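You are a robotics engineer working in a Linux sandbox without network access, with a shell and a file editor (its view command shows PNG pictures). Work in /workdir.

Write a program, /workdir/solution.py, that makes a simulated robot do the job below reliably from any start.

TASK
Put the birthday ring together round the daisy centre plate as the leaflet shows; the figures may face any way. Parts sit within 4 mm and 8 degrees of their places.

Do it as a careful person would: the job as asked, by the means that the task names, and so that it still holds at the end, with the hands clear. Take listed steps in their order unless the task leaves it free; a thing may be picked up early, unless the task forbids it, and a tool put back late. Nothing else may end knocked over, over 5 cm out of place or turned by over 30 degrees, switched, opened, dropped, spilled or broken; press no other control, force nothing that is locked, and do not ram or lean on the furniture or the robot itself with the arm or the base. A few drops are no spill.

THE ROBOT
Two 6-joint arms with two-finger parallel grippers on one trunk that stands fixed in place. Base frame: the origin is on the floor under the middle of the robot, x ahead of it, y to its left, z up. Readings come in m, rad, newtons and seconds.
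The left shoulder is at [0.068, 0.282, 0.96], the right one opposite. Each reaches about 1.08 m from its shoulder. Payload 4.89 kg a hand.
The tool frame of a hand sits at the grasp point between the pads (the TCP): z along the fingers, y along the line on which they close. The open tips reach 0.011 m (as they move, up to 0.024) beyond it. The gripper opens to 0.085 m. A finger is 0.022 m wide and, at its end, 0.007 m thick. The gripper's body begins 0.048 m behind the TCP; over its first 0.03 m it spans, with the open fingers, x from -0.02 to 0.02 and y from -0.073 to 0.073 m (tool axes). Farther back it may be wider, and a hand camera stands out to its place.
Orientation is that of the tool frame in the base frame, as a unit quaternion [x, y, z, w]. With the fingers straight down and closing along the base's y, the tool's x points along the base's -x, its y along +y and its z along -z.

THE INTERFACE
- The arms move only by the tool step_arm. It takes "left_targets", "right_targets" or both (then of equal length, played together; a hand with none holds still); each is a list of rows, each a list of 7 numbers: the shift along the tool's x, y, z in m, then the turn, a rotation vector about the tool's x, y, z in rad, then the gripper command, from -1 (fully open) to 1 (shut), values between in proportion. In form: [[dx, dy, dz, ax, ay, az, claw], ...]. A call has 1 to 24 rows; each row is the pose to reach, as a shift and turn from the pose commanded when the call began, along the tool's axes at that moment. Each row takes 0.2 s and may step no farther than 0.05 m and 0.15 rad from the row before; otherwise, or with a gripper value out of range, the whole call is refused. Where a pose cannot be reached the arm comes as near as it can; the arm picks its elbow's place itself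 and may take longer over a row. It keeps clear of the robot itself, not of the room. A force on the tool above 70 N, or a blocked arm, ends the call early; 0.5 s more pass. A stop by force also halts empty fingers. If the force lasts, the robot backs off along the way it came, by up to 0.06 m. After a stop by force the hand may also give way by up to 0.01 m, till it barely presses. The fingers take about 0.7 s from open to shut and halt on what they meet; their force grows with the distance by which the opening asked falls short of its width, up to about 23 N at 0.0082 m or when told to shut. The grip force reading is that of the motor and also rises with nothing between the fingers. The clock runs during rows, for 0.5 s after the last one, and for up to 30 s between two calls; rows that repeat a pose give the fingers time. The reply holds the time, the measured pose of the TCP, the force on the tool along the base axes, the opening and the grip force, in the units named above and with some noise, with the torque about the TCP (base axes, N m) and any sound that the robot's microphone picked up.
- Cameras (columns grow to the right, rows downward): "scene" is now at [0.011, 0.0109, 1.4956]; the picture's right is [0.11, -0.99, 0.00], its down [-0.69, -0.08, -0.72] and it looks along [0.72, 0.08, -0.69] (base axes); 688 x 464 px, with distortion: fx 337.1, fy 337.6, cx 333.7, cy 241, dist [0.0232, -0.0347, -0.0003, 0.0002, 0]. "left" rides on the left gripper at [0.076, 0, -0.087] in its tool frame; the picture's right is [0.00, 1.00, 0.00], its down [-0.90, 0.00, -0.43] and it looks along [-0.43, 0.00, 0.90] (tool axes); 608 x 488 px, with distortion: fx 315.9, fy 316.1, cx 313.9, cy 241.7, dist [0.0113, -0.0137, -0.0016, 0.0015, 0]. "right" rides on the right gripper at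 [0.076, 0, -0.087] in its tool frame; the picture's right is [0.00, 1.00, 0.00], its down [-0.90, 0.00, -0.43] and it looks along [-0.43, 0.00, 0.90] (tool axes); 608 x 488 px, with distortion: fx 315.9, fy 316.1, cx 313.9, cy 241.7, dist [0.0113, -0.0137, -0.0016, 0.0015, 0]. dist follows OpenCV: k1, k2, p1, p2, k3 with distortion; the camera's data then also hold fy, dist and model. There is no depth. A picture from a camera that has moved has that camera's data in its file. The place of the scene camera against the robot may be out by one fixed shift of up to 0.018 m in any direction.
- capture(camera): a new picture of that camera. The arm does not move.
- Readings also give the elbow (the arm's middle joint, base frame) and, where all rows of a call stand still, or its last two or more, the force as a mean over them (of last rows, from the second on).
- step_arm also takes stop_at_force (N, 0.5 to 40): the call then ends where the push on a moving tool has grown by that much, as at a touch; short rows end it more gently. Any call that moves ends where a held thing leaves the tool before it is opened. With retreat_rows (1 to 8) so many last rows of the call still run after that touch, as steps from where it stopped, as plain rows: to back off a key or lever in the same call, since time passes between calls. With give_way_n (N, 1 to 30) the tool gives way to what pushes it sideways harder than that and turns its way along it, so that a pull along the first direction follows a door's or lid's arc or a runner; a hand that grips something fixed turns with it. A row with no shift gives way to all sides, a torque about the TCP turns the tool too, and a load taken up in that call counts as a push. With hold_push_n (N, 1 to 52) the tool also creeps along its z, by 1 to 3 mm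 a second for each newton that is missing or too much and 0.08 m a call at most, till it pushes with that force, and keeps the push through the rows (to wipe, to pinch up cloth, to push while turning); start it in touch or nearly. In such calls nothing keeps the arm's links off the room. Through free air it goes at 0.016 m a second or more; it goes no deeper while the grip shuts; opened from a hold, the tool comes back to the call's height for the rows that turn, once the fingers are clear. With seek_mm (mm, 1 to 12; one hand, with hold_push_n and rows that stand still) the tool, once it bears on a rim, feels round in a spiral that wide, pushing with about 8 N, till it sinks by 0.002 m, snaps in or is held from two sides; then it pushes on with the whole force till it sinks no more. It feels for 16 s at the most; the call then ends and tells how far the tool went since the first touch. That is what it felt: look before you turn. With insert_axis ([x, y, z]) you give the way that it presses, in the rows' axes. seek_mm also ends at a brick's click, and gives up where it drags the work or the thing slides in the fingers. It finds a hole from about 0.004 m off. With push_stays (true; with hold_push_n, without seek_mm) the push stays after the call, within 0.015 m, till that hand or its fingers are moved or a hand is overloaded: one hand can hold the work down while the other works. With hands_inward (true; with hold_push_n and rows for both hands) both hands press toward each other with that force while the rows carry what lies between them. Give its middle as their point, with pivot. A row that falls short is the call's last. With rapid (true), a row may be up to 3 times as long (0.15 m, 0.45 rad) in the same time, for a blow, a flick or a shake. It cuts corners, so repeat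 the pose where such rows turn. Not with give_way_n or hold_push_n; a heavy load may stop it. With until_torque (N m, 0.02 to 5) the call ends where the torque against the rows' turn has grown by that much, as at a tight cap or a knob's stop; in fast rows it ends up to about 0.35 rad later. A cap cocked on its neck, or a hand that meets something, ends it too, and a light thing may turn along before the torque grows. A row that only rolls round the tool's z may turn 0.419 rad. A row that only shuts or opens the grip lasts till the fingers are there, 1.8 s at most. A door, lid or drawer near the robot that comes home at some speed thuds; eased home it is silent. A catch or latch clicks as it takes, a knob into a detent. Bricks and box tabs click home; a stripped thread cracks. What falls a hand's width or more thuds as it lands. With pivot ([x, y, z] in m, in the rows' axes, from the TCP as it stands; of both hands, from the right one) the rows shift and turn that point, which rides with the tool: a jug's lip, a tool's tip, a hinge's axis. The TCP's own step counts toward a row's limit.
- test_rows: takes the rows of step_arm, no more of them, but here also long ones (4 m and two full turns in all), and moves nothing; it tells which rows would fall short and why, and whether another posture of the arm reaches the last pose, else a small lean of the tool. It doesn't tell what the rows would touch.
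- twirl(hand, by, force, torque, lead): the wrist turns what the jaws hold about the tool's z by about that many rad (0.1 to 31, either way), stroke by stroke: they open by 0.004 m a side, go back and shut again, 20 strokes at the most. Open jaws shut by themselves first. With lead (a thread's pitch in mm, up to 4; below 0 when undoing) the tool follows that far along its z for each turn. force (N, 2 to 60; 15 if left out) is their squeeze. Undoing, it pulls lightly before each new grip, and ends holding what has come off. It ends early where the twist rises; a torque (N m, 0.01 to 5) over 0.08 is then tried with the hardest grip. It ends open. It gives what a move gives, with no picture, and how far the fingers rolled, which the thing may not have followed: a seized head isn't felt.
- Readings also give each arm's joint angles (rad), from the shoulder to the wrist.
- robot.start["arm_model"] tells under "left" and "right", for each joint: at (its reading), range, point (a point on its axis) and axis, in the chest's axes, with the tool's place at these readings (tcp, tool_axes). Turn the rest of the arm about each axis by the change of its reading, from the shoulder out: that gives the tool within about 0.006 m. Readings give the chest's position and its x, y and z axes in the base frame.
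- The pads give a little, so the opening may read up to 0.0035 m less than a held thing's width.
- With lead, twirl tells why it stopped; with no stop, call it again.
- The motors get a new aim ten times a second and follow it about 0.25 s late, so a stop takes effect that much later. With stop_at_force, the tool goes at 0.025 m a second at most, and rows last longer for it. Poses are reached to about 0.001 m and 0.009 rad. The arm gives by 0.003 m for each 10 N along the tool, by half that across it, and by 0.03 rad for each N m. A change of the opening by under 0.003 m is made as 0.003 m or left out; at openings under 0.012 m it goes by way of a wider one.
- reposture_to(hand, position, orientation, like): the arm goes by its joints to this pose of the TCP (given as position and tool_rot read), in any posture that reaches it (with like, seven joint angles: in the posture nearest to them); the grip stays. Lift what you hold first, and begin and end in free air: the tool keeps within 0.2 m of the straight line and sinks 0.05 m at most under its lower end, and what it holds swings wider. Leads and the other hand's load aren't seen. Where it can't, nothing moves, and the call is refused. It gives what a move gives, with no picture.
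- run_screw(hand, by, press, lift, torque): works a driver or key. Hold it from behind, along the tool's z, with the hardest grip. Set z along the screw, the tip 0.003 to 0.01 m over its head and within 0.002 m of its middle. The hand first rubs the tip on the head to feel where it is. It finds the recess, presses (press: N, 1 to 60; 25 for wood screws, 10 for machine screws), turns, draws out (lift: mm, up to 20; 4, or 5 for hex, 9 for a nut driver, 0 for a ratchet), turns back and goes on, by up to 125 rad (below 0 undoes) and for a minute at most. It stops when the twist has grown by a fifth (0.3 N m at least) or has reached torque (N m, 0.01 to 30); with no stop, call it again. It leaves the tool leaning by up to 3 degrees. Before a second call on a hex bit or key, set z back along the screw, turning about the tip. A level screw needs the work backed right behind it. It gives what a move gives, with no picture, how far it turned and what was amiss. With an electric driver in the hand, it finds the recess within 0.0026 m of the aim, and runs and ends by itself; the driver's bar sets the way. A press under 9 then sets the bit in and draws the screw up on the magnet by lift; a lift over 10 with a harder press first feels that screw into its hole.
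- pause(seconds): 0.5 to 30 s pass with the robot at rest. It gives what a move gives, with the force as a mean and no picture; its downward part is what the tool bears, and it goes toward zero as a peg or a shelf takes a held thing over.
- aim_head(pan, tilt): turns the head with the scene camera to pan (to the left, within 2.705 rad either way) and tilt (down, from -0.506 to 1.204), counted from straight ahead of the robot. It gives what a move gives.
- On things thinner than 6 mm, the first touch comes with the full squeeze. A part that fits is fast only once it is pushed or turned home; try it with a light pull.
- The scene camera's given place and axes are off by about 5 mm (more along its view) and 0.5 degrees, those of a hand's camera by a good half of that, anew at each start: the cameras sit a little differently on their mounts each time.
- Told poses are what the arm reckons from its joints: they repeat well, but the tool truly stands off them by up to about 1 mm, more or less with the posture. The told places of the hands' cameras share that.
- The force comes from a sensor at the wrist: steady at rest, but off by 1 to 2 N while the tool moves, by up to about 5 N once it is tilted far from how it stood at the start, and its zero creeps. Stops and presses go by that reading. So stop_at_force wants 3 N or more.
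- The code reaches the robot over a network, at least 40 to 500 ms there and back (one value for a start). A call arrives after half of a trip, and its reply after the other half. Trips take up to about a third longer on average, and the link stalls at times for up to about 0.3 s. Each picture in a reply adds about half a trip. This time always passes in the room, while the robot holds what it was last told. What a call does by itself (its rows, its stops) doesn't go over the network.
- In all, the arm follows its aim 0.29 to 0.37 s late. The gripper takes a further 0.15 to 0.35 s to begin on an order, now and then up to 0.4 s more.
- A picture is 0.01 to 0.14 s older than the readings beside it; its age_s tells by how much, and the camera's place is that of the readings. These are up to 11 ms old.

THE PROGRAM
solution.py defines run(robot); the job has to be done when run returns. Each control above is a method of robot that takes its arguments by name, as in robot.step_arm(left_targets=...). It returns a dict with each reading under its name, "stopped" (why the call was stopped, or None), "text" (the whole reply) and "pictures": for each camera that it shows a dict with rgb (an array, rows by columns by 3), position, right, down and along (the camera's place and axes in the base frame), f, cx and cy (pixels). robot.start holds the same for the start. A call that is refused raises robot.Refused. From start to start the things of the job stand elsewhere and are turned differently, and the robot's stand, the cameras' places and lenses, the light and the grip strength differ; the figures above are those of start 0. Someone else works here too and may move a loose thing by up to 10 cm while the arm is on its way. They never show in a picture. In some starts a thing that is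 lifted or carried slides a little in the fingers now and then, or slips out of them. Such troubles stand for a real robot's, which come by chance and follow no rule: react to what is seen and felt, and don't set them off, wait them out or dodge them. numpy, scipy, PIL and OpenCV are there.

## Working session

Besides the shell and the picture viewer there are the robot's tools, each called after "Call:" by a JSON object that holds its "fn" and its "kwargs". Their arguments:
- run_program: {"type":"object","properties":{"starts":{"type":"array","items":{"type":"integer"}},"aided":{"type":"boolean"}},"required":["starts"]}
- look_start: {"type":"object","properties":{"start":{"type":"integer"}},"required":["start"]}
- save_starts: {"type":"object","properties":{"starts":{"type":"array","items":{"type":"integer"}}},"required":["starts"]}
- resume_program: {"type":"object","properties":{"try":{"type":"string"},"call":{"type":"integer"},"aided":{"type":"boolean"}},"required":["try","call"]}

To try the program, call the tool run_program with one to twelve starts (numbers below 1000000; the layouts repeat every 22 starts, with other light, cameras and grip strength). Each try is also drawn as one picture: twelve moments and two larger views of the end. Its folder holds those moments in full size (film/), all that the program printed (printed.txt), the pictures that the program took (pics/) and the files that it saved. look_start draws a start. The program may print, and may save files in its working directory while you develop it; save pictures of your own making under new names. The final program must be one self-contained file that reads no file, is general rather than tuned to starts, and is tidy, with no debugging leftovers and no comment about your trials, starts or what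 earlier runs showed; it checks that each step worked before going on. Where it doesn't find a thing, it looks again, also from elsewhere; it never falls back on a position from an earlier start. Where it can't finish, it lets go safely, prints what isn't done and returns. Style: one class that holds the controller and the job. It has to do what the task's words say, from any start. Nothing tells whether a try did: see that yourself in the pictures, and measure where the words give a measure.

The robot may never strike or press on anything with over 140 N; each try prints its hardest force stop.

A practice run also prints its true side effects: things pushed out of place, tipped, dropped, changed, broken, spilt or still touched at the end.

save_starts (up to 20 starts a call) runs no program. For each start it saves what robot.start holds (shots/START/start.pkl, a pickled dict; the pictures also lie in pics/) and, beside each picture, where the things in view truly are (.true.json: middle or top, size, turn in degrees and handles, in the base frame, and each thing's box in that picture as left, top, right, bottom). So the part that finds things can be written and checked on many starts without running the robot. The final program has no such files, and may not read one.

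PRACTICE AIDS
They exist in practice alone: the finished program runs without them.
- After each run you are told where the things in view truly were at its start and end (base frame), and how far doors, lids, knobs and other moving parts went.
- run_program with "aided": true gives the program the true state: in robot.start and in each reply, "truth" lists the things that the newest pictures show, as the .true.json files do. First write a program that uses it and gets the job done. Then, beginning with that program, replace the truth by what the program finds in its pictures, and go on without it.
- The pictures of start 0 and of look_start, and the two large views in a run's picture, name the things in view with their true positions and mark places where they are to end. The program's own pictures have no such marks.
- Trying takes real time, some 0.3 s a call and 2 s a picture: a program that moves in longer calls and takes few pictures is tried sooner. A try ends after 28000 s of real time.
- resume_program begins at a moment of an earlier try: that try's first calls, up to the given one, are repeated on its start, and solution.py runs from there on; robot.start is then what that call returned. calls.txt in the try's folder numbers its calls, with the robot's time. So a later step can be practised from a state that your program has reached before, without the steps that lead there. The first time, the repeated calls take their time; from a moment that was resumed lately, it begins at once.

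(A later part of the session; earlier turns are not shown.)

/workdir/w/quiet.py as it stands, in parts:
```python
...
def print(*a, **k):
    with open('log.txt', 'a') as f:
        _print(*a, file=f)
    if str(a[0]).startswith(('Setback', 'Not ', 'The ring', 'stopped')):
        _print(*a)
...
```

```bash
cd /workdir; sed -n 1700,2022p solution.py
```

```text
                moves.append(self.along_table(piece, goal, hooks_at(bearing)))
                moves[-1].cost += min(self.holding_cost(piece, goal), 12) + abs(np.sin(bearing))
        return cheapest(moves)

    def holding_cost(self, thing, pose, host=None, absent=()):
        """How awkward it is at best to hold the part in this pose."""
        return self.plan(thing, [pose], [pose], host, absent)[0][0].cost

    def options(self, pairs):
        """Moves that further a step with these pairs of a part and a host, the most fitting first."""
        on_a_piece = self.table.z + (RING_HEIGHT - 3) * MM
        fallen = [thing for thing in self.loose() if not is_upright(thing) or thing.position[2] > on_a_piece]
        for thing in fallen:
            yield self.put_aside(thing)
        pairs = [(thing, host) for thing, host in pairs if is_upright(thing)]
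        pieces = [thing for thing, _ in pairs if thing.kind in RING_ORDER]
        for piece in pieces:
            if not np.isfinite(self.holding_cost(piece, piece, absent=self.loose())):
                yield self.draw_nearer(piece)
        moves = [self.direct(thing, host) for thing, host in pairs
                 if not self.in_the_way(thing, [seat(thing.kind, host)])]
        moves.sort(key=lambda move: move.cost)
        for move in moves if pieces else ():
            if move.cost > EASY:
                yield cheapest([move, self.detour(move.thing, move.host)])
        best_for_place = {(move.thing.kind, id(move.host)): move for move in reversed(moves)}
        yield from sorted((move for move in best_for_place.values() if move.cost <= EASY), key=lambda move: -move.cost)
        for move in () if pieces else moves:
            yield cheapest([move, self.detour(move.thing, move.host)])
        for thing, host in pairs:
            place = seat(thing.kind, host)
            for blocker in self.in_the_way(thing, [place]) or self.hindering(thing, host):
                yield self.put_aside(blocker, [thing, place])
        for piece in pieces:
            yield self.draw_nearer(piece)
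        for thing in fallen:
            for blocker in self.hindering(thing, None):
                yield self.put_aside(blocker, [thing])
        for thing, _ in pairs:
            yield self.put_aside(thing, [thing])

    def choose_move(self, kinds):
        """The next move of the step: a part into the ring if that goes well, else one that prepares for it."""
        pairs = [(thing, host) for kind in kinds for host in self.vacancies(kind)
                 for thing in self.loose() if thing.kind == kind]
        for move in self.options(pairs):
            if np.isfinite(move.cost):
                return move
        raise RuntimeError('the ' + ' or the '.join(kinds) + (' cannot be reached' if pairs else ' is not found'))

    def hindering(self, thing, host):
        """The fewest loose things nearby without which the part could be put on the host, or else be stood up."""
        ends = [thing, seat(thing.kind, host)] if host else [thing]
        near = sorted((other for other in self.loose() if other is not thing), key=lambda other: min(
            np.linalg.norm(other.position - end.position) for end in ends) - other.shape.radius)[:4]
        for group in [[other] for other in near] + [near]:
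            move = self.direct(thing, host, group) if host else self.put_aside(thing, absent=group)
            if np.isfinite(move.cost) or host and np.isfinite(self.detour(thing, host, group).cost):
                return group
        return []

    def ring_cost(self, plate):
        """How awkward it is to put the four pieces round a plate in this pose."""
        small = [thing for thing in self.loose() if thing.kind not in RING_ORDER]
        cost = 0
        for index, kinds in enumerate(PIECE_STEPS):
            later = [kind for step in PIECE_STEPS[index + 1:] for kind in step]
            absent = small + [thing for thing in self.things
                              if thing.kind not in (*later, 'rack') and not is_small(thing)]
            for piece in [piece for kind in kinds for piece in self.of_kind(kind)]:
                place = seat(piece.kind, plate)
                by_detour = 6 + self.holding_cost(piece, place, plate, absent)
                blockers = self.in_the_way(piece, [place])
                cost += min(self.direct(piece, plate, absent).cost, by_detour, 20)
                cost += sum(6 if other.kind in later else other.kind in kinds for other in blockers)
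        return cost

    def plate_move(self, plate):
        """A short move of the plate to where the ring has more room, if it lacks that; else None."""
        places = plate.position + grid(*[np.arange(-10, 11) * 0.004] * 2, [0])
        shifts = np.linalg.norm(places - plate.position, axis=1)
        flat = (height_map(self.of_kind('rack'), self.table.z) > 0) | self.table.clutter
        off_table, far = ~table_top(self.table), MAP[..., 0] > 1.0
        crowding = np.maximum(places[:, 0] - 0.895, 0)
        for mask, gap, weight in ((flat, 0.009, 4), (off_table & ~far, 0.002, 2), (off_table & far, 0.03, 1)):
            crowding += weight * np.maximum(RING_OUTER * MM + gap - sample(distance_to(mask), cells_of(places)), 0)
        worthwhile = (shifts < 0.042) & (crowding < crowding[shifts.argmin()] - 0.014)
        for place in places[cheapest_apart(places, np.where(worthwhile, crowding + 0.2 * shifts, np.inf), 0.01, 6)]:
            move = self.along_table(plate, make_thing('plate', place, plate.axes))
            if np.isfinite(move.cost):
                return move
        return None

    def make_room(self, plate):
        """Shift the plate a little if the ring would not fit where it lies, and choose the yellow piece's tenon."""
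        for _ in range(5):
            move = self.plate_move(plate)
            if move:
                self.carry(move)
            if not move or move.thing is plate:
                break
        plate.axes = min(quarter_turns(plate), key=self.ring_cost).axes

    # --------------------------------------------------------------------------------- handling

    def look_down(self, hand, thing, stance, opening):
        """Hold the open hand over the part in this stance and find the part in the picture."""
        for extra in (0.0, 0.05):
            lift = top(thing) + 0.035 - stance[2] + finger_tip(opening)
            if extra:
                self.glide(hand, [raised(self.stance(hand), extra)])
            else:
                self.travel(hand, raised(stance, lift), opening)
            if self.confirm(thing, self.look(hand), 0.006):
                return
        raise RuntimeError(f'the {thing.kind} is not where it was')

    def reach(self, hand, thing, grip):
        """Bring the open fingers down to the part."""
        self.look_down(hand, thing, grip_stance(thing, grip), grip.width + 2 * FINGER_GAP)
        stance = unwound(hand, grip_stance(thing, grip))
        self.glide(hand, [raised(stance, top(thing) + 0.012 + finger_tip(grip.width) - stance[2])])
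        if self.feel_down(hand, stance, 0.005) > 0.003:
            raise RuntimeError(f'the fingers met something at the {thing.kind}')

    def grasp(self, hand, thing, grip):
        self.set_opening(hand, 0)
        opening = self.reading[hand + '_opening']
        if not -grip.slack < opening - grip.width < 0.003:
            self.set_opening(hand, grip.width + 2 * FINGER_GAP)
            raise RuntimeError(f'the fingers did not close on the {thing.kind}')
        position, axes = self.pose(hand)
        held = grip.axes.T @ (grip.centre - grip.position)
        held[[0, 2]] = ((in_base(thing, grip.centre) - position) @ axes)[[0, 2]]
        self.load = Record(hand=hand, thing=thing, width=min(grip.width, opening + MM), axes=grip.axes.T,
                           position=held - grip.axes.T @ grip.centre, sag=0.0, mark=0.0)
        if not is_small(thing) and is_upright(thing):
            self.load.mark = self.check_load(self.look(hand))
            if self.load.mark < 0.5:
                self.load = None
                self.set_opening(hand, grip.width + 2 * FINGER_GAP)
                raise RuntimeError(f'the {thing.kind} is not in the fingers as it should be')

    def draw_inland(self):
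        """Bring a small load in from near the table's edges, so that it is not raised where it could be lost."""
        hand, here = self.load.hand, self.stance(self.load.hand)
        inland = inland_map(self.table)
        shifts = grid(np.arange(-8, 9) * 0.015, np.arange(-8, 9) * 0.015, [0.006, 0.021, 0.03], [0], [0])
        gains = np.minimum(sample(inland, cells_of(middle(self.load.thing) + shifts[:, :3])), INLAND)
        gains = gains - gains[len(shifts) // 2] - 0.15 * np.linalg.norm(shifts[:, :2], axis=1) - shifts[:, 2]
        field = make_field(self.standing(), self.table)
        for shift in shifts[np.argsort(-gains)[:np.sum(gains > 0.005)]]:
            way = np.linspace(raised(here, shift[2]), here + shift, 24)
            if self.passable(hand, way, field).all():
                self.glide(hand, way[:1])
                self.glide(hand, way[1:])
                return

    def load_stance(self, goal):
        """The stance that brings the held part to the goal."""
        load = self.load
        stance = stance_of(goal.position, goal.axes @ load.axes.T)
        stance[:3] -= tool_axes(stance) @ load.position
        return unwound(load.hand, stance)

    def check_load(self, view):
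        """See how the part really sits in the fingers: it may have slid down and, if it is large, tipped as well."""
        load = self.load
        slid, tipped = (make_thing(load.thing.kind, load.thing.position, load.thing.axes) for _ in range(2))
        frame = turn('z', stance_of(view.tool_position, view.tool_axes)[3])
        downs = np.arange(-20, 1) * 0.5 * MM
        motions = grid([0], [0], downs, [0], [0], [0])
        slid.mark, _ = fit_edges(slid, [view], [], (0.0003, 0.0003, 0.0005, 0.002, 0.005, 0.005), motions, frame)
        if not is_small(tipped):
            motions = grid(np.arange(-12, 13) * 0.5 * MM, [0], downs + MM, [0], np.arange(-12, 13) * 0.01, [0])
            tipped.mark, _ = fit_edges(tipped, [view], [], (0.002, 0.0003, 0.002, 0.002, 0.05, 0.02), motions, frame)
        thing = tipped if tipped.mark > slid.mark + 0.1 else slid
        load.sag += (middle(load.thing) - middle(thing))[2]
        load.position, load.axes = (thing.position - view.tool_position) @ view.tool_axes, view.tool_axes.T @ thing.axes
        self.track_load()
        return thing.mark

    def follow_host(self, host, view, reach):
        """Find the host in the view, and take it that what sits on it has moved with it; False if it is not found."""
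        position, axes = host.position, host.axes
        found = self.confirm(host, view, reach)
        change = host.axes @ axes.T
        for thing in self.things:
            if rests_on(thing, host):
                thing.position, thing.axes = host.position + change @ (thing.position - position), change @ thing.axes
        return found

    def put(self, goal, host):
        """Lower the held part onto its host or the table; where it catches on a rim, try a little to the side."""
        hand, thing = self.load.hand, self.load.thing
        rim = host.position[2] + host.shape.height - goal.position[2] if host else 0.004
        for aside in ((0, 0), *circle(0.6 * MM, count=3)):
            self.travel(hand, raised(self.load_stance(goal), rim + 0.022))
            view = self.look(hand)
            if self.check_load(view) < 0.65 * self.load.mark and host:
                raise RuntimeError(f'the {thing.kind} has shifted too far in the fingers')
            if host:
                if not self.follow_host(host, view, 0.006):
                    raise RuntimeError(f'the {host.kind} is not where it was')
                place = seat(thing.kind, host)
                goal = place if thing.kind in RING_ORDER else make_thing(thing.kind, place.position, goal.axes)
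            stance = self.load_stance(goal) + (*aside, 0, 0, 0)
            self.glide(hand, [raised(stance, rim + 0.009)])
            sag = max(self.load.sag, 0)
            short = self.feel_down(hand, raised(stance, -2 * MM - sag if is_upright(goal) else MM), 0.002)
            if short < (min(rim - 0.003, sag + 0.008) if host else sag + 0.012):
                self.release(goal, host)
                return
            if not host:
                self.table.clutter |= height_map([goal], self.table.z) > 0
                break
        raise RuntimeError(f'the {thing.kind} does not go down')

    def slide(self, goal):
        """Draw the held part along the table to the goal."""
        self.feel_down(self.load.hand, raised(self.load_stance(goal), 0.5 * MM), 0.004)
        self.release(goal, None)

    def pull(self, move):
        """Draw the part toward its goal with the finger tips behind it, and see where it has got to."""
        stance = grip_stance(move.goal, move.grip)
        self.feel_down(move.hand, stance, 0.004)
        self.feel_down(move.hand, stance + np.r_[0.005 * unit(move.thing.position - move.goal.position), 0, 0], 0.004)
        move.thing.position = move.goal.position
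        self.survey()

    def release(self, goal, host):
        """Let go, rise, and see that the part stays where it was put."""
        hand, thing, opening = self.load.hand, self.load.thing, self.load.width + 2 * FINGER_GAP
        self.load = None
        self.set_opening(hand, opening)
        thing.position[2] = goal.position[2]
        thing.axes = turn('z', heading(thing.axes @ goal.axes.T)) @ goal.axes
        stance = self.stance(hand)
        self.glide(hand, [raised(stance, top(thing) + 0.035 - stance[2] + finger_tip(opening))])
        if not is_upright(thing):
            self.survey()
            return
        view = self.look(hand)
        if host:
            self.follow_host(host, view, 0.002)
        if not self.confirm(thing, view, 0.002 if host else 0.006) or host and not sits(thing, host):
            raise RuntimeError(f'the {thing.kind} did not stay where it was put')
        thing.host, self.handled = host, None

    def carry(self, move):
        self.handled = move.thing
        self.reach(move.hand, move.thing, move.grip)
        if not move.grip.width:
            self.pull(move)
            return
        self.grasp(move.hand, move.thing, move.grip)
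        if move.thing.kind == 'plate':
            self.slide(move.goal)
            return
        if is_small(move.thing):
            self.draw_inland()
        self.put(move.goal, move.host)

    def set_down(self):
        """Put the held part on a free place."""
        move = self.put_aside(self.load.thing)
        if not np.isfinite(move.cost):
            raise RuntimeError(f'there is no free place for the {self.load.thing.kind}')
        self.put(move.goal, None)

    def withdraw(self, hand):
        """Lower what the hand still holds until it rests, let go, and draw the hand back."""
        if self.load and self.load.hand == hand:
            drop = in_base(self.load.thing, self.load.thing.shape.points)[:, 2].min() - self.table.z
            self.feel_down(hand, raised(self.stance(hand), -drop), 0.004)
            opening, self.load = self.load.width + 2 * FINGER_GAP, None
            self.set_opening(hand, opening)
        self.park(hand)

    # --------------------------------------------------------------------------------- the whole

    def build(self):
        """Work through the leaflet's steps."""
        if not any(thing.host for thing in self.things):
            self.make_room(*self.of_kind('plate'))
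        detours = 0
        while self.next_step() and not self.unseen():
            if detours == MOST_DETOURS:
                raise RuntimeError('the work makes no headway')
            move = self.choose_move(self.next_step())
            self.carry(move)
            detours = 0 if move.host else detours + 1

    def attempt(self, action, *arguments):
        """Carry out the action; False if it met with trouble."""
        try:
            action(*arguments)
        except (RuntimeError, self.robot.Refused) as trouble:
            print('Setback:', trouble)
            return False
        return True

    def run(self):
        """Survey and build by turns, until a survey finds the ring complete or nothing more can be done."""
        setbacks = record = 0
        while setbacks < MOST_SETBACKS:
            if (not self.load or self.attempt(self.set_down)) and self.attempt(self.survey):
                if self.unseen() or not self.next_step():
                    break
                self.attempt(self.build)
            placed = sum(bool(thing.host) for thing in self.things)
            setbacks, record = 0 if placed > record else setbacks + 1, max(placed, record)
        for hand in sorted(HANDS, key=lambda hand: not (self.load and self.load.hand == hand)):
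            self.attempt(self.withdraw, hand)
        if self.unseen():
            print('Not found:', ', '.join(self.unseen()))
        left = [kind for kinds in STEPS for kind in kinds if not self.is_in(kind)]
        print('Not put in: ' + ', '.join(left) if left else 'The ring is complete.')


def run(robot):
    RingBuilder(robot).run()
```

Call:
{"fn": "run_program", "kwargs": {"starts": [322,323,324,325,326,327,328,329,330,331,332], "aided": false}}

```text
start 322: the program ran to its end; ended at 679 s after 380 calls; force stops 0; side effects: none; picture: runs/040_start322/film.png
truly, at the start (base frame, m): daisy centre plate middle [0.819, 0.167, 0.75], turned 0.0 degrees; green ring piece middle [0.85, 0.345, 0.75], turned 0.0 degrees; brass candle holder middle [0.948, 0.165, 0.752], turned -70.0 degrees; cream candle middle [0.863, -0.084, 0.779], turned -86.0 degrees; heart figure middle [0.651, -0.024, 0.764], turned 67.0 degrees; yellow ring piece middle [0.677, 0.339, 0.75], turned 2.0 degrees; brass candle holder middle [0.634, -0.284, 0.752], turned -107.0 degrees; cream candle middle [0.867, -0.137, 0.779], turned -86.0 degrees; daisy figure middle [0.982, -0.049, 0.767], turned -66.0 degrees; orange ring piece middle [0.958, 0.338, 0.75], turned 0.0 degrees; brass candle holder middle [0.702, -0.008, 0.752], turned -73.0 degrees; cream candle middle [0.871, -0.19, 0.779], turned -86.0 degrees; ladybird figure middle [0.908, 0.028, 0.77], turned -101.0 degrees; blue ring piece middle [0.764, 0.345, 0.75], turned 0.0 degrees; brass candle holder middle [0.662, -0.108, 0.752], turned 111.0 degrees; cream candle middle [0.875, -0.243, 0.779], turned -86.0 degrees
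truly, at the end (base frame, m): daisy centre plate middle [0.82, 0.166, 0.75], turned 0.0 degrees; green ring piece middle [0.739, 0.166, 0.75], turned 180.0 degrees; brass candle holder middle [0.854, 0.249, 0.759], turned -54.0 degrees; cream candle middle [0.903, 0.131, 0.787], turned -69.0 degrees; heart figure middle [0.736, 0.131, 0.771], turned 30.0 degrees; yellow ring piece middle [0.819, 0.086, 0.75], turned -91.0 degrees; brass candle holder middle [0.903, 0.131, 0.759], turned -65.0 degrees; cream candle middle [0.854, 0.25, 0.787], turned -57.0 degrees; daisy figure middle [0.853, 0.083, 0.774], turned -15.0 degrees; orange ring piece middle [0.9, 0.166, 0.75], turned 0.0 degrees; brass candle holder middle [0.785, 0.084, 0.759], turned -58.0 degrees; cream candle middle [0.785, 0.085, 0.787], turned -64.0 degrees; ladybird figure middle [0.903, 0.201, 0.777], turned 0.0 degrees; blue ring piece middle [0.819, 0.247, 0.75], turned 90.0 degrees; brass candle holder middle [0.736, 0.201, 0.759], turned 144.0 degrees; cream candle middle [0.737, 0.201, 0.787], turned -44.0 degrees
The ring is complete.

start 323: the program ran to its end; ended at 656 s after 342 calls; force stops 0; side effects: none; picture: runs/040_start323/film.png
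truly, at the start (base frame, m): daisy centre plate middle [0.859, 0.183, 0.75], turned 2.0 degrees; green ring piece middle [0.897, 0.467, 0.75], turned 4.0 degrees; brass candle holder middle [0.711, 0.304, 0.752], turned -66.0 degrees; cream candle middle [0.857, 0.034, 0.779], turned -90.0 degrees; heart figure middle [0.949, 0.005, 0.764], turned 126.0 degrees; yellow ring piece middle [0.676, 0.448, 0.75], turned 1.0 degrees; brass candle holder middle [0.711, 0.095, 0.752], turned 32.0 degrees; cream candle middle [0.857, -0.019, 0.779], turned -90.0 degrees; daisy figure middle [0.676, -0.14, 0.767], turned -160.0 degrees; orange ring piece middle [1.034, 0.467, 0.75], turned -19.0 degrees; brass candle holder middle [0.737, -0.125, 0.756], turned 13.0 degrees; cream candle middle [0.857, -0.072, 0.779], turned -90.0 degrees; ladybird figure middle [0.704, -0.014, 0.77], turned -50.0 degrees; blue ring piece middle [0.78, 0.427, 0.75], turned 1.0 degrees; brass candle holder middle [0.729, 0.251, 0.752], turned 59.0 degrees; cream candle middle [0.857, -0.125, 0.779], turned -90.0 degrees
truly, at the end (base frame, m): daisy centre plate middle [0.86, 0.184, 0.75], turned 2.0 degrees; green ring piece middle [0.779, 0.18, 0.75], turned -178.0 degrees; brass candle holder middle [0.83, 0.098, 0.759], turned -96.0 degrees; cream candle middle [0.946, 0.154, 0.787], turned -88.0 degrees; heart figure middle [0.778, 0.146, 0.771], turned 165.0 degrees; yellow ring piece middle [0.864, 0.102, 0.75], turned -88.0 degrees; brass candle holder middle [0.776, 0.215, 0.759], turned 14.0 degrees; cream candle middle [0.776, 0.215, 0.787], turned -65.0 degrees; daisy figure middle [0.898, 0.101, 0.774], turned 165.0 degrees; orange ring piece middle [0.941, 0.187, 0.75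], turned 3.0 degrees; cream candle middle [0.892, 0.268, 0.787], turned -56.0 degrees; ladybird figure middle [0.941, 0.222, 0.777], turned 0.0 degrees; blue ring piece middle [0.857, 0.264, 0.75], turned 93.0 degrees; brass candle holder middle [0.892, 0.268, 0.759], turned 58.0 degrees; cream candle middle [0.83, 0.098, 0.787], turned -69.0 degrees; fir figure middle [0.822, 0.265, 0.778], turned 47.0 degrees
The ring is complete.

start 324: the program ran to its end; ended at 694 s after 397 calls; force stops 0; side effects: none; picture: runs/040_start324/film.png
truly, at the start (base frame, m): daisy centre plate middle [0.81, 0.116, 0.75], turned -90.0 degrees; green ring piece middle [0.856, 0.338, 0.75], turned 3.0 degrees; brass candle holder middle [0.694, 0.032, 0.752], turned 122.0 degrees; cream candle middle [0.855, -0.069, 0.779], turned -90.0 degrees; heart figure middle [0.971, 0.056, 0.764], turned -1.0 degrees; yellow ring piece middle [0.638, 0.369, 0.75], turned 151.0 degrees; brass candle holder middle [0.923, -0.175, 0.752], turned 114.0 degrees; cream candle middle [0.855, -0.122, 0.779], turned -90.0 degrees; daisy figure middle [0.642, -0.073, 0.767], turned 16.0 degrees; orange ring piece middle [0.958, 0.304, 0.75], turned 177.0 degrees; brass candle holder middle [0.885, -0.003, 0.752], turned -130.0 degrees; cream candle middle [0.856, -0.175, 0.779], turned -90.0 degrees; ladybird figure middle [0.64, -0.119, 0.77], turned -38.0 degrees; blue ring piece middle [0.758, 0.34, 0.75], turned 1.0 degrees; brass candle holder middle [0.979, -0.11, 0.752], turned 61.0 degrees; cream candle middle [0.856, -0.228, 0.779], turned -90.0 degrees
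truly, at the end (base frame, m): daisy centre plate middle [0.811, 0.115, 0.75], turned -90.0 degrees; green ring piece middle [0.811, 0.035, 0.75], turned -90.0 degrees; brass candle holder middle [0.893, 0.081, 0.759], turned 110.0 degrees; cream candle middle [0.844, 0.199, 0.787], turned -59.0 degrees; heart figure middle [0.846, 0.033, 0.771], turned -15.0 degrees; yellow ring piece middle [0.891, 0.115, 0.75], turned 0.0 degrees; brass candle holder middle [0.728, 0.15, 0.759], turned 128.0 degrees; cream candle middle [0.893, 0.08, 0.787], turned -78.0 degrees; daisy figure middle [0.893, 0.15, 0.774], turned -16.0 degrees; orange ring piece middle [0.81, 0.196, 0.75], turned 90.0 degrees; brass candle holder middle [0.845, 0.198, 0.759], turned -68.0 degrees; cream candle middle [0.728, 0.15, 0.787], turned -67.0 degrees; ladybird figure middle [0.775, 0.198, 0.777], turned 0.0 degrees; blue ring piece middle [0.73, 0.115, 0.75], turned 180.0 degrees; brass candle holder middle [0.777, 0.032, 0.759], turned 86.0 degrees; cream candle middle [0.778, 0.032, 0.787], turned -56.0 degrees
Setback: the holder does not go down
The ring is complete.

start 325: the program ran to its end; ended at 807 s after 356 calls; force stops 0; side effects: none; picture: runs/040_start325/film.png
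truly, at the start (base frame, m): daisy centre plate middle [0.688, 0.1, 0.75], turned 152.0 degrees; green ring piece middle [0.752, 0.332, 0.75], turned 171.0 degrees; brass candle holder middle [0.923, -0.024, 0.752], turned 147.0 degrees; cream candle middle [0.856, -0.094, 0.779], turned -92.0 degrees; heart figure middle [0.959, -0.237, 0.764], turned -78.0 degrees; yellow ring piece middle [0.645, 0.392, 0.75], turned -178.0 degrees; brass candle holder middle [0.662, -0.072, 0.752], turned -19.0 degrees; cream candle middle [0.855, -0.147, 0.779], turned -92.0 degrees; daisy figure middle [0.948, -0.19, 0.767], turned 9.0 degrees; orange ring piece middle [0.949, 0.357, 0.75], turned -39.0 degrees; brass candle holder middle [0.654, -0.237, 0.752], turned -179.0 degrees; cream candle middle [0.853, -0.2, 0.779], turned -92.0 degrees; ladybird figure middle [0.881, 0.052, 0.77], turned 39.0 degrees; blue ring piece middle [0.901, 0.137, 0.75], turned -83.0 degrees; brass candle holder middle [0.67, -0.185, 0.752], turned -78.0 degrees; cream candle middle [0.852, -0.253, 0.779], turned -92.0 degrees
truly, at the end (base frame, m): daisy centre plate middle [0.716, 0.099, 0.75], turned 152.0 degrees; green ring piece middle [0.645, 0.136, 0.75], turned 152.0 degrees; brass candle holder middle [0.647, 0.042, 0.759], turned 143.0 degrees; cream candle middle [0.787, 0.158, 0.787], turned -75.0 degrees; heart figure middle [0.626, 0.107, 0.771], turned 30.0 degrees; yellow ring piece middle [0.678, 0.028, 0.75], turned -118.0 degrees; brass candle holder middle [0.659, 0.168, 0.759], turned -2.0 degrees; cream candle middle [0.658, 0.168, 0.787], turned -77.0 degrees; daisy figure middle [0.707, 0.009, 0.774], turned 30.0 degrees; orange ring piece middle [0.787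, 0.061, 0.75], turned -28.0 degrees; brass candle holder middle [0.773, 0.03, 0.759], turned -145.0 degrees; cream candle middle [0.647, 0.042, 0.787], turned -56.0 degrees; ladybird figure middle [0.805, 0.09, 0.777], turned -15.0 degrees; blue ring piece middle [0.755, 0.171, 0.75], turned 63.0 degrees; brass candle holder middle [0.787, 0.158, 0.759], turned -38.0 degrees; cream candle middle [0.773, 0.03, 0.787], turned -65.0 degrees
The ring is complete.

start 326: the program ran to its end; ended at 686 s after 359 calls; force stops 0; side effects: none; picture: runs/040_start326/film.png
truly, at the start (base frame, m): daisy centre plate middle [0.916, 0.112, 0.75], turned 84.0 degrees; green ring piece middle [0.85, 0.345, 0.75], turned 0.0 degrees; brass candle holder middle [0.645, 0.193, 0.752], turned -10.0 degrees; cream candle middle [0.883, -0.102, 0.779], turned -81.0 degrees; heart figure middle [0.793, 0.189, 0.764], turned -170.0 degrees; yellow ring piece middle [0.672, 0.35, 0.75], turned 3.0 degrees; brass candle holder middle [0.69, -0.14, 0.752], turned -73.0 degrees; cream candle middle [0.891, -0.154, 0.779], turned -81.0 degrees; daisy figure middle [0.721, -0.014, 0.767], turned -1.0 degrees; orange ring piece middle [0.976, 0.338, 0.75], turned -33.0 degrees; brass candle holder middle [0.716, 0.189, 0.752], turned -113.0 degrees; cream candle middle [0.9, -0.206, 0.779], turned -81.0 degrees; ladybird figure middle [0.633, 0.054, 0.77], turned 179.0 degrees; blue ring piece middle [0.764, 0.372, 0.75], turned 2.0 degrees; brass candle holder middle [0.659, -0.255, 0.752], turned -116.0 degrees; cream candle middle [0.908, -0.259, 0.779], turned -81.0 degrees
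truly, at the end (base frame, m): daisy centre plate middle [0.896, 0.11, 0.75], turned 85.0 degrees; green ring piece middle [0.904, 0.191, 0.75], turned 84.0 degrees; brass candle holder middle [0.854, 0.03, 0.759], turned -12.0 degrees; cream candle middle [0.976, 0.067, 0.787], turned -72.0 degrees; heart figure middle [0.87, 0.197, 0.771], turned 180.0 degrees; yellow ring piece middle [0.815, 0.118, 0.75], turned 174.0 degrees; brass candle holder middle [0.976, 0.067, 0.759], turned -72.0 degrees; cream candle middle [0.939, 0.189, 0.787], turned -52.0 degrees; daisy figure middle [0.809, 0.084, 0.774], turned -15.0 degrees; orange ring piece middle [0.888, 0.029, 0.75], turned -96.0 degrees; brass candle holder middle [0.816, 0.153, 0.759], turned -172.0 degrees; cream candle middle [0.854, 0.03, 0.787], turned -62.0 degrees; ladybird figure middle [0.922, 0.023, 0.777], turned 150.0 degrees; blue ring piece middle [0.976, 0.102, 0.75], turned -5.0 degrees; brass candle holder middle [0.939, 0.189, 0.759], turned -70.0 degrees; cream candle middle [0.816, 0.153, 0.787], turned -48.0 degrees
The ring is complete.

start 327: the program ran to its end; ended at 654 s after 356 calls; force stops 0; side effects: none; picture: runs/040_start327/film.png
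truly, at the start (base frame, m): daisy centre plate middle [0.777, 0.161, 0.75], turned -85.0 degrees; green ring piece middle [0.851, 0.419, 0.75], turned 1.0 degrees; brass candle holder middle [0.652, 0.183, 0.752], turned -118.0 degrees; cream candle middle [0.759, 0.014, 0.779], turned -88.0 degrees; heart figure middle [0.897, -0.199, 0.764], turned -74.0 degrees; yellow ring piece middle [0.651, 0.415, 0.75], turned 1.0 degrees; brass candle holder middle [0.955, 0.046, 0.752], turned -91.0 degrees; cream candle middle [0.761, -0.039, 0.779], turned -88.0 degrees; daisy figure middle [0.89, 0.024, 0.767], turned -167.0 degrees; orange ring piece middle [0.956, 0.386, 0.75], turned 177.0 degrees; brass candle holder middle [0.827, 0.007, 0.752], turned 174.0 degrees; cream candle middle [0.762, -0.092, 0.779], turned -88.0 degrees; ladybird figure middle [0.797, -0.089, 0.77], turned 80.0 degrees; blue ring piece middle [0.757, 0.368, 0.75], turned -7.0 degrees; brass candle holder middle [0.746, -0.22, 0.752], turned 168.0 degrees; cream candle middle [0.764, -0.145, 0.779], turned -88.0 degrees
truly, at the end (base frame, m): daisy centre plate middle [0.778, 0.16, 0.75], turned -85.0 degrees; green ring piece middle [0.785, 0.079, 0.75], turned -85.0 degrees; brass candle holder middle [0.751, 0.074, 0.759], turned -113.0 degrees; cream candle middle [0.694, 0.188, 0.787], turned -85.0 degrees; heart figure middle [0.82, 0.079, 0.771], turned 30.0 degrees; yellow ring piece middle [0.859, 0.168, 0.75], turned 5.0 degrees; brass candle holder middle [0.805, 0.247, 0.759], turned -72.0 degrees; cream candle middle [0.864, 0.134, 0.787], turned -84.0 degrees; daisy figure middle [0.857, 0.202, 0.774], turned 179.0 degrees; orange ring piece middle [0.771, 0.241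, 0.75], turned 95.0 degrees; brass candle holder middle [0.694, 0.188, 0.759], turned 147.0 degrees; cream candle middle [0.806, 0.247, 0.787], turned -67.0 degrees; ladybird figure middle [0.736, 0.241, 0.777], turned -1.0 degrees; blue ring piece middle [0.698, 0.154, 0.75], turned -176.0 degrees; brass candle holder middle [0.864, 0.134, 0.759], turned 173.0 degrees; cream candle middle [0.752, 0.075, 0.787], turned -64.0 degrees
The ring is complete.

start 328: the program ran to its end; ended at 811 s after 396 calls; force stops 0; side effects: none; picture: runs/040_start328/film.png
truly, at the start (base frame, m): daisy centre plate middle [0.822, 0.137, 0.75], turned 93.0 degrees; green ring piece middle [0.865, 0.379, 0.75], turned -2.0 degrees; brass candle holder middle [0.688, -0.004, 0.752], turned -100.0 degrees; cream candle middle [0.857, -0.066, 0.779], turned -90.0 degrees; heart figure middle [0.786, -0.303, 0.764], turned 49.0 degrees; yellow ring piece middle [0.666, 0.301, 0.75], turned 5.0 degrees; brass candle holder middle [0.686, 0.158, 0.752], turned -108.0 degrees; cream candle middle [0.857, -0.119, 0.779], turned -90.0 degrees; daisy figure middle [0.929, -0.187, 0.767], turned 45.0 degrees; orange ring piece middle [1.005, 0.396, 0.75], turned -74.0 degrees; brass candle holder middle [0.883, 0.002, 0.752], turned -101.0 degrees; cream candle middle [0.857, -0.172, 0.779], turned -90.0 degrees; ladybird figure middle [0.969, 0.054, 0.77], turned -29.0 degrees; blue ring piece middle [0.764, 0.345, 0.75], turned 0.0 degrees; brass candle holder middle [0.874, -0.357, 0.752], turned -16.0 degrees; cream candle middle [0.857, -0.225, 0.779], turned -90.0 degrees
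truly, at the end (base frame, m): daisy centre plate middle [0.823, 0.136, 0.75], turned 93.0 degrees; green ring piece middle [0.742, 0.131, 0.75], turned -177.0 degrees; brass candle holder middle [0.908, 0.106, 0.759], turned -80.0 degrees; cream candle middle [0.855, 0.221, 0.787], turned -69.0 degrees; heart figure middle [0.741, 0.096, 0.771], turned 30.0 degrees; yellow ring piece middle [0.827, 0.055, 0.75], turned -87.0 degrees; brass candle holder middle [0.738, 0.165, 0.759], turned -109.0 degrees; cream candle middle [0.908, 0.106, 0.787], turned -74.0 degrees; daisy figure middle [0.861, 0.055, 0.774], turned 15.0 degrees; orange ring piece middle [0.904, 0.14, 0.75], turned 3.0 degrees; brass candle holder middle [0.854, 0.22, 0.759], turned -55.0 degrees; cream candle middle [0.793, 0.051, 0.787], turned -78.0 degrees; ladybird figure middle [0.904, 0.175, 0.777], turned 0.0 degrees; blue ring piece middle [0.82, 0.216, 0.75], turned 93.0 degrees; brass candle holder middle [0.793, 0.051, 0.759], turned 7.0 degrees; cream candle middle [0.738, 0.165, 0.787], turned -70.0 degrees
Setback: the orange slipped out of the fingers
The ring is complete.

start 329: the program ran to its end; ended at 837 s after 431 calls; force stops 0; side effects: none; picture: runs/040_start329/film.png
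truly, at the start (base frame, m): daisy centre plate middle [0.898, 0.121, 0.75], turned -79.0 degrees; green ring piece middle [0.85, 0.345, 0.75], turned 0.0 degrees; brass candle holder middle [0.757, 0.094, 0.752], turned 23.0 degrees; cream candle middle [0.857, -0.066, 0.779], turned -90.0 degrees; heart figure middle [0.798, -0.28, 0.764], turned 36.0 degrees; yellow ring piece middle [0.679, 0.354, 0.75], turned 0.0 degrees; brass candle holder middle [0.921, -0.01, 0.752], turned -145.0 degrees; cream candle middle [0.857, -0.119, 0.779], turned -90.0 degrees; daisy figure middle [0.698, 0.13, 0.767], turned -51.0 degrees; orange ring piece middle [0.958, 0.35, 0.75], turned -17.0 degrees; brass candle holder middle [0.709, 0.018, 0.752], turned 85.0 degrees; cream candle middle [0.857, -0.172, 0.779], turned -90.0 degrees; ladybird figure middle [0.647, -0.043, 0.77], turned 131.0 degrees; blue ring piece middle [0.764, 0.345, 0.75], turned 0.0 degrees; brass candle holder middle [0.959, -0.149, 0.752], turned 74.0 degrees; cream candle middle [0.857, -0.225, 0.779], turned -90.0 degrees
truly, at the end (base frame, m): daisy centre plate middle [0.897, 0.12, 0.75], turned -79.0 degrees; green ring piece middle [0.818, 0.106, 0.75], turned -170.0 degrees; brass candle holder middle [0.986, 0.103, 0.759], turned 21.0 degrees; cream candle middle [0.986, 0.102, 0.787], turned -83.0 degrees; heart figure middle [0.822, 0.071, 0.771], turned 30.0 degrees; yellow ring piece middle [0.912, 0.041, 0.75], turned -80.0 degrees; brass candle holder middle [0.915, 0.209, 0.759], turned -123.0 degrees; cream candle middle [0.915, 0.209, 0.787], turned -75.0 degrees; daisy figure middle [0.946, 0.045, 0.774], turned -15.0 degrees; orange ring piece middle [0.976, 0.136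, 0.75], turned 11.0 degrees; brass candle holder middle [0.878, 0.033, 0.759], turned 84.0 degrees; cream candle middle [0.81, 0.139, 0.787], turned -73.0 degrees; ladybird figure middle [0.972, 0.17, 0.777], turned 165.0 degrees; blue ring piece middle [0.882, 0.2, 0.75], turned 101.0 degrees; brass candle holder middle [0.81, 0.139, 0.759], turned 84.0 degrees; cream candle middle [0.879, 0.033, 0.787], turned -68.0 degrees
Setback: the green is not where it was
The ring is complete.

start 330: the program ran to its end; ended at 660 s after 372 calls; force stops 0; side effects: none; picture: runs/040_start330/film.png
truly, at the start (base frame, m): daisy centre plate middle [0.881, 0.132, 0.75], turned -176.0 degrees; green ring piece middle [0.85, 0.345, 0.75], turned 0.0 degrees; brass candle holder middle [0.624, -0.163, 0.752], turned 109.0 degrees; cream candle middle [0.808, -0.073, 0.779], turned -85.0 degrees; heart figure middle [0.729, -0.014, 0.764], turned 161.0 degrees; yellow ring piece middle [0.656, 0.367, 0.75], turned 1.0 degrees; brass candle holder middle [0.662, 0.187, 0.752], turned -7.0 degrees; cream candle middle [0.813, -0.126, 0.779], turned -85.0 degrees; daisy figure middle [0.883, -0.117, 0.767], turned -20.0 degrees; orange ring piece middle [0.977, 0.347, 0.75], turned -5.0 degrees; brass candle holder middle [0.757, 0.04, 0.752], turned -52.0 degrees; cream candle middle [0.818, -0.179, 0.779], turned -85.0 degrees; ladybird figure middle [0.916, -0.173, 0.77], turned 109.0 degrees; blue ring piece middle [0.759, 0.354, 0.75], turned 0.0 degrees; brass candle holder middle [0.924, -0.274, 0.752], turned 61.0 degrees; cream candle middle [0.822, -0.232, 0.779], turned -85.0 degrees
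truly, at the end (base frame, m): daisy centre plate middle [0.881, 0.132, 0.75], turned -176.0 degrees; green ring piece middle [0.8, 0.126, 0.75], turned -176.0 degrees; brass candle holder middle [0.795, 0.16, 0.759], turned 111.0 degrees; cream candle middle [0.967, 0.104, 0.787], turned -68.0 degrees; heart figure middle [0.8, 0.091, 0.771], turned 165.0 degrees; yellow ring piece middle [0.887, 0.052, 0.75], turned -86.0 degrees; brass candle holder middle [0.853, 0.047, 0.759], turned -8.0 degrees; cream candle middle [0.908, 0.217, 0.787], turned -53.0 degrees; daisy figure middle [0.921, 0.052, 0.774], turned 30.0 degrees; orange ring piece middle [0.961, 0.138, 0.75], turned 5.0 degrees; brass candle holder middle [0.967, 0.104, 0.759], turned -64.0 degrees; cream candle middle [0.795, 0.16, 0.787], turned -69.0 degrees; ladybird figure middle [0.96, 0.173, 0.777], turned -180.0 degrees; blue ring piece middle [0.874, 0.212, 0.75], turned 94.0 degrees; brass candle holder middle [0.908, 0.217, 0.759], turned 112.0 degrees; cream candle middle [0.854, 0.047, 0.787], turned -73.0 degrees
The ring is complete.

start 331: the program ran to its end; ended at 814 s after 412 calls; force stops 0; side effects: none; picture: runs/040_start331/film.png
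truly, at the start (base frame, m): daisy centre plate middle [0.756, 0.13, 0.75], turned -5.0 degrees; green ring piece middle [0.933, 0.228, 0.75], turned -10.0 degrees; brass candle holder middle [0.966, 0.057, 0.752], turned 86.0 degrees; cream candle middle [0.857, -0.066, 0.779], turned -90.0 degrees; heart figure middle [0.864, 0.006, 0.764], turned -175.0 degrees; yellow ring piece middle [0.666, 0.363, 0.75], turned -1.0 degrees; brass candle holder middle [0.678, -0.263, 0.752], turned 114.0 degrees; cream candle middle [0.857, -0.119, 0.779], turned -90.0 degrees; daisy figure middle [0.831, -0.289, 0.767], turned 80.0 degrees; orange ring piece middle [1.01, 0.382, 0.75], turned 96.0 degrees; brass candle holder middle [0.717, 0.004, 0.752], turned 17.0 degrees; cream candle middle [0.857, -0.172, 0.779], turned -90.0 degrees; ladybird figure middle [0.64, -0.086, 0.77], turned -17.0 degrees; blue ring piece middle [0.8, 0.37, 0.75], turned 19.0 degrees; brass candle holder middle [0.92, -0.132, 0.752], turned 71.0 degrees; cream candle middle [0.857, -0.225, 0.779], turned -90.0 degrees
truly, at the end (base frame, m): daisy centre plate middle [0.757, 0.129, 0.75], turned -5.0 degrees; green ring piece middle [0.676, 0.137, 0.75], turned 175.0 degrees; brass candle holder middle [0.715, 0.05, 0.759], turned 99.0 degrees; cream candle middle [0.799, 0.21, 0.787], turned -69.0 degrees; heart figure middle [0.67, 0.102, 0.771], turned 164.0 degrees; yellow ring piece middle [0.749, 0.049, 0.75], turned -95.0 degrees; brass candle holder middle [0.799, 0.209, 0.759], turned 125.0 degrees; cream candle middle [0.837, 0.087, 0.787], turned -75.0 degrees; daisy figure middle [0.784, 0.044, 0.774], turned 30.0 degrees; orange ring piece middle [0.838, 0.122, 0.75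], turned -5.0 degrees; brass candle holder middle [0.677, 0.172, 0.759], turned -15.0 degrees; cream candle middle [0.715, 0.05, 0.787], turned -74.0 degrees; ladybird figure middle [0.843, 0.156, 0.777], turned -15.0 degrees; blue ring piece middle [0.764, 0.21, 0.75], turned 85.0 degrees; brass candle holder middle [0.837, 0.087, 0.759], turned 99.0 degrees; cream candle middle [0.677, 0.172, 0.787], turned -61.0 degrees
Setback: the blue is not where it was
Setback: the holder slipped out of the fingers
Setback: the left hand did not arrive: stopped in row 3 (left hand): the held thing left the tool; the commanded pose is now the measured one
The ring is complete.

start 332: the program ran to its end; ended at 711 s after 369 calls; force stops 0; side effects: none; picture: runs/040_start332/film.png
truly, at the start (base frame, m): daisy centre plate middle [0.692, 0.112, 0.75], turned -170.0 degrees; green ring piece middle [0.787, 0.361, 0.75], turned 172.0 degrees; brass candle holder middle [0.614, -0.106, 0.752], turned -82.0 degrees; cream candle middle [0.857, -0.066, 0.779], turned -90.0 degrees; heart figure middle [0.959, -0.087, 0.764], turned 128.0 degrees; yellow ring piece middle [0.687, 0.393, 0.75], turned 3.0 degrees; brass candle holder middle [0.684, -0.092, 0.752], turned 76.0 degrees; cream candle middle [0.857, -0.119, 0.779], turned -90.0 degrees; daisy figure middle [0.887, 0.015, 0.767], turned -155.0 degrees; orange ring piece middle [0.96, 0.377, 0.75], turned 167.0 degrees; brass candle holder middle [0.651, -0.265, 0.752], turned -10.0 degrees; cream candle middle [0.857, -0.172, 0.779], turned -90.0 degrees; ladybird figure middle [1.014, -0.001, 0.77], turned 53.0 degrees; blue ring piece middle [0.899, 0.124, 0.75], turned -87.0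 degrees; brass candle holder middle [0.663, -0.021, 0.752], turned 157.0 degrees; cream candle middle [0.857, -0.225, 0.779], turned -90.0 degrees
truly, at the end (base frame, m): daisy centre plate middle [0.717, 0.112, 0.75], turned -170.0 degrees; green ring piece middle [0.704, 0.192, 0.75], turned 99.0 degrees; brass candle holder middle [0.629, 0.132, 0.759], turned -83.0 degrees; cream candle middle [0.738, 0.2, 0.787], turned -71.0 degrees; heart figure middle [0.669, 0.188, 0.771], turned -150.0 degrees; yellow ring piece middle [0.636, 0.098, 0.75], turned -171.0 degrees; brass candle holder middle [0.805, 0.092, 0.759], turned 57.0 degrees; cream candle middle [0.696, 0.025, 0.787], turned -66.0 degrees; daisy figure middle [0.639, 0.064, 0.774], turned -150.0 degrees; orange ring piece middle [0.73, 0.032, 0.75], turned -81.0 degrees; brass candle holder middle [0.696, 0.025, 0.759], turned 19.0 degrees; cream candle middle [0.628, 0.132, 0.787], turned -73.0 degrees; ladybird figure middle [0.764, 0.035, 0.777], turned 30.0 degrees; blue ring piece middle [0.797, 0.126, 0.75], turned 9.0 degrees; brass candle holder middle [0.738, 0.2, 0.759], turned -99.0 degrees; cream candle middle [0.805, 0.092, 0.787], turned -59.0 degrees
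The ring is complete.
```

```bash
cd /workdir/w; python v2.py 040 322,.82,.166 323,.86,.184 324,.811,.115 325,.716,.099 326,.896,.11 327,.778,.16 328,.823,.136 329,.897,.12 330,.881,.132 331,.757,.129 332,.717,.112
cat > m40.py <<'E'
import numpy as np
# plate, green, yellow, orange, blue (x,y,deg); holders; candles; heart, daisy, ladybird
D={
322:((820,166,0),(739,166,180),(819,86,-91),(900,166,0),(819,247,90),[(854,249),(903,131),(785,84),(736,201)],[(903,131),(854,250),(785,85),(737,201)],(736,131),(853,83),(903,201)),
323:((860,184,2),(779,180,-178),(864,102,-88),(941,187,3),(857,264,93),[(830,98),(776,215),(892,268)],[(946,154),(776,215),(892,268),(830,98)],(778,146),(898,101),(941,222)),
324:((811,115,-90),(811,35,-90),(891,115,0),(810,196,90),(730,115,180),[(893,81),(728,150),(845,198),(777,32)],[(844,199),(893,80),(728,150),(778,32)],(846,33),(893,150),(775,198)),
325:((716,99,152),(645,136,152),(678,28,-118),(787,61,-28),(755,171,63),[(647,42),(659,168),(773,30),(787,158)],[(787,158),(658,168),(647,42),(773,30)],(626,107),(707,9),(805,90)),
326:((896,110,85),(904,191,84),(815,118,174),(888,29,-96),(976,102,-5),[(854,30),(976,67),(816,153),(939,189)],[(976,67),(939,189),(854,30),(816,153)],(870,197),(809,84),(922,23)),
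327:((778,160,-85),(785,79,-85),(859,168,5),(771,241,95),(698,154,-176),[(751,74),(805,247),(694,188),(864,134)],[(694,188),(864,134),(806,247),(752,75)],(820,79),(857,202),(736,241)),
328:((823,136,93),(742,131,-177),(827,55,-87),(904,140,3),(820,216,93),[(908,106),(738,165),(854,220),(793,51)],[(855,221),(908,106),(793,51),(738,165)],(741,96),(861,55),(904,175)),
329:((897,120,-79),(818,106,-170),(912,41,-80),(976,136,11),(882,200,101),[(986,103),(915,209),(878,33),(810,139)],[(986,102),(915,209),(810,139),(879,33)],(822,71),(946,45),(972,170)),
330:((881,132,-176),(800,126,-176),(887,52,-86),(961,138,5),(874,212,94),[(795,160),(853,47),(967,104),(908,217)],[(967,104),(908,217),(795,160),(854,47)],(800,91),(921,52),(960,173)),
331:((757,129,-5),(676,137,175),(749,49,-95),(838,122,-5),(764,210,85),[(715,50),(799,209),(677,172),(837,87)],[(799,210),(837,87),(715,50),(677,172)],(670,102),(784,44),(843,156)),
332:((717,112,-170),(704,192,99),(636,98,-171),(730,32,-81),(797,126,9),[(629,132),(805,92),(696,25),(738,200)],[(738,200),(696,25),(628,132),(805,92)],(669,188),(639,64),(764,35)),
}
w=lambda a:(a+180)%360-180
for s,(p,g,y,o,b,H,C,he,da,la) in D.items():
    c=np.array(p[:2]); a0=p[2]+90*round(w(y[2]-p[2])/90)
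    at=lambda r,a:c+r*np.array([np.cos(np.radians(a)),np.sin(np.radians(a))])
    e=[np.linalg.norm(at(80.6,a0+90*i)-q[:2]) for i,q in enumerate((y,o,b,g))]
    t=[abs(w(q[2]-a0-90*i)) for i,q in enumerate((y,o,b,g))]
    h=[min(np.linalg.norm(at(90,a0+90*i-22.5)-q) for i in range(4)) for q in H+C]
    f=[np.linalg.norm(at(90,a0+90*i+22.5)-q) for i,q in ((0,da),(1,la),(3,he))]
    print(s,'pieces %.1f mm %d deg; holders/candles %.1f; figures %.1f'%(max(e),max(t),max(h),max(f)))
E
python m40.py; cd ../runs; for s in 324 328 331; do echo == $s; cat 040_start$s/printed.txt; grep -n -i -E "left the tool|thud|sound" 040_start$s/calls.txt | cut -c1-220 | head; done; head -3 040_start331/calls.txt | cut -c1-200; ls 040_start331 040_start331/pics | head -20
```

```text
322 pieces 1.2 mm 1 deg; holders/candles 2.2; figures 1.4
323 pieces 1.9 mm 1 deg; holders/candles 2.3; figures 1.3
324 pieces 1.1 mm 0 deg; holders/candles 1.7; figures 1.6
325 pieces 1.4 mm 1 deg; holders/candles 2.3; figures 0.8
326 pieces 1.2 mm 1 deg; holders/candles 1.7; figures 1.6
327 pieces 1.2 mm 1 deg; holders/candles 2.1; figures 1.3
328 pieces 1.3 mm 0 deg; holders/candles 2.0; figures 1.5
329 pieces 1.4 mm 1 deg; holders/candles 1.6; figures 0.7
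330 pieces 1.4 mm 1 deg; holders/candles 1.6; figures 1.8
331 pieces 1.2 mm 0 deg; holders/candles 1.5; figures 1.2
332 pieces 1.6 mm 1 deg; holders/candles 1.8; figures 2.1
== 324
Setback: the holder does not go down
The ring is complete.
== 328
Setback: the orange slipped out of the fingers
The ring is complete.
== 331
Setback: the blue is not where it was
Setback: the holder slipped out of the fingers
Setback: the left hand did not arrive: stopped in row 3 (left hand): the held thing left the tool; the commanded pose is now the measured one
The ring is complete.
1 2.4 s step_arm
2 4.0 s step_arm
3 4.3 s capture
040_start331:
calls.txt
film
film.png
pics
printed.txt
solution.py

040_start331/pics:
000_left.json
000_left.png
000_right.json
000_right.png
000_scene.json
000_scene.png
003_left.json
003_left.png
006_left.json
006_left.png
008_left.json
```

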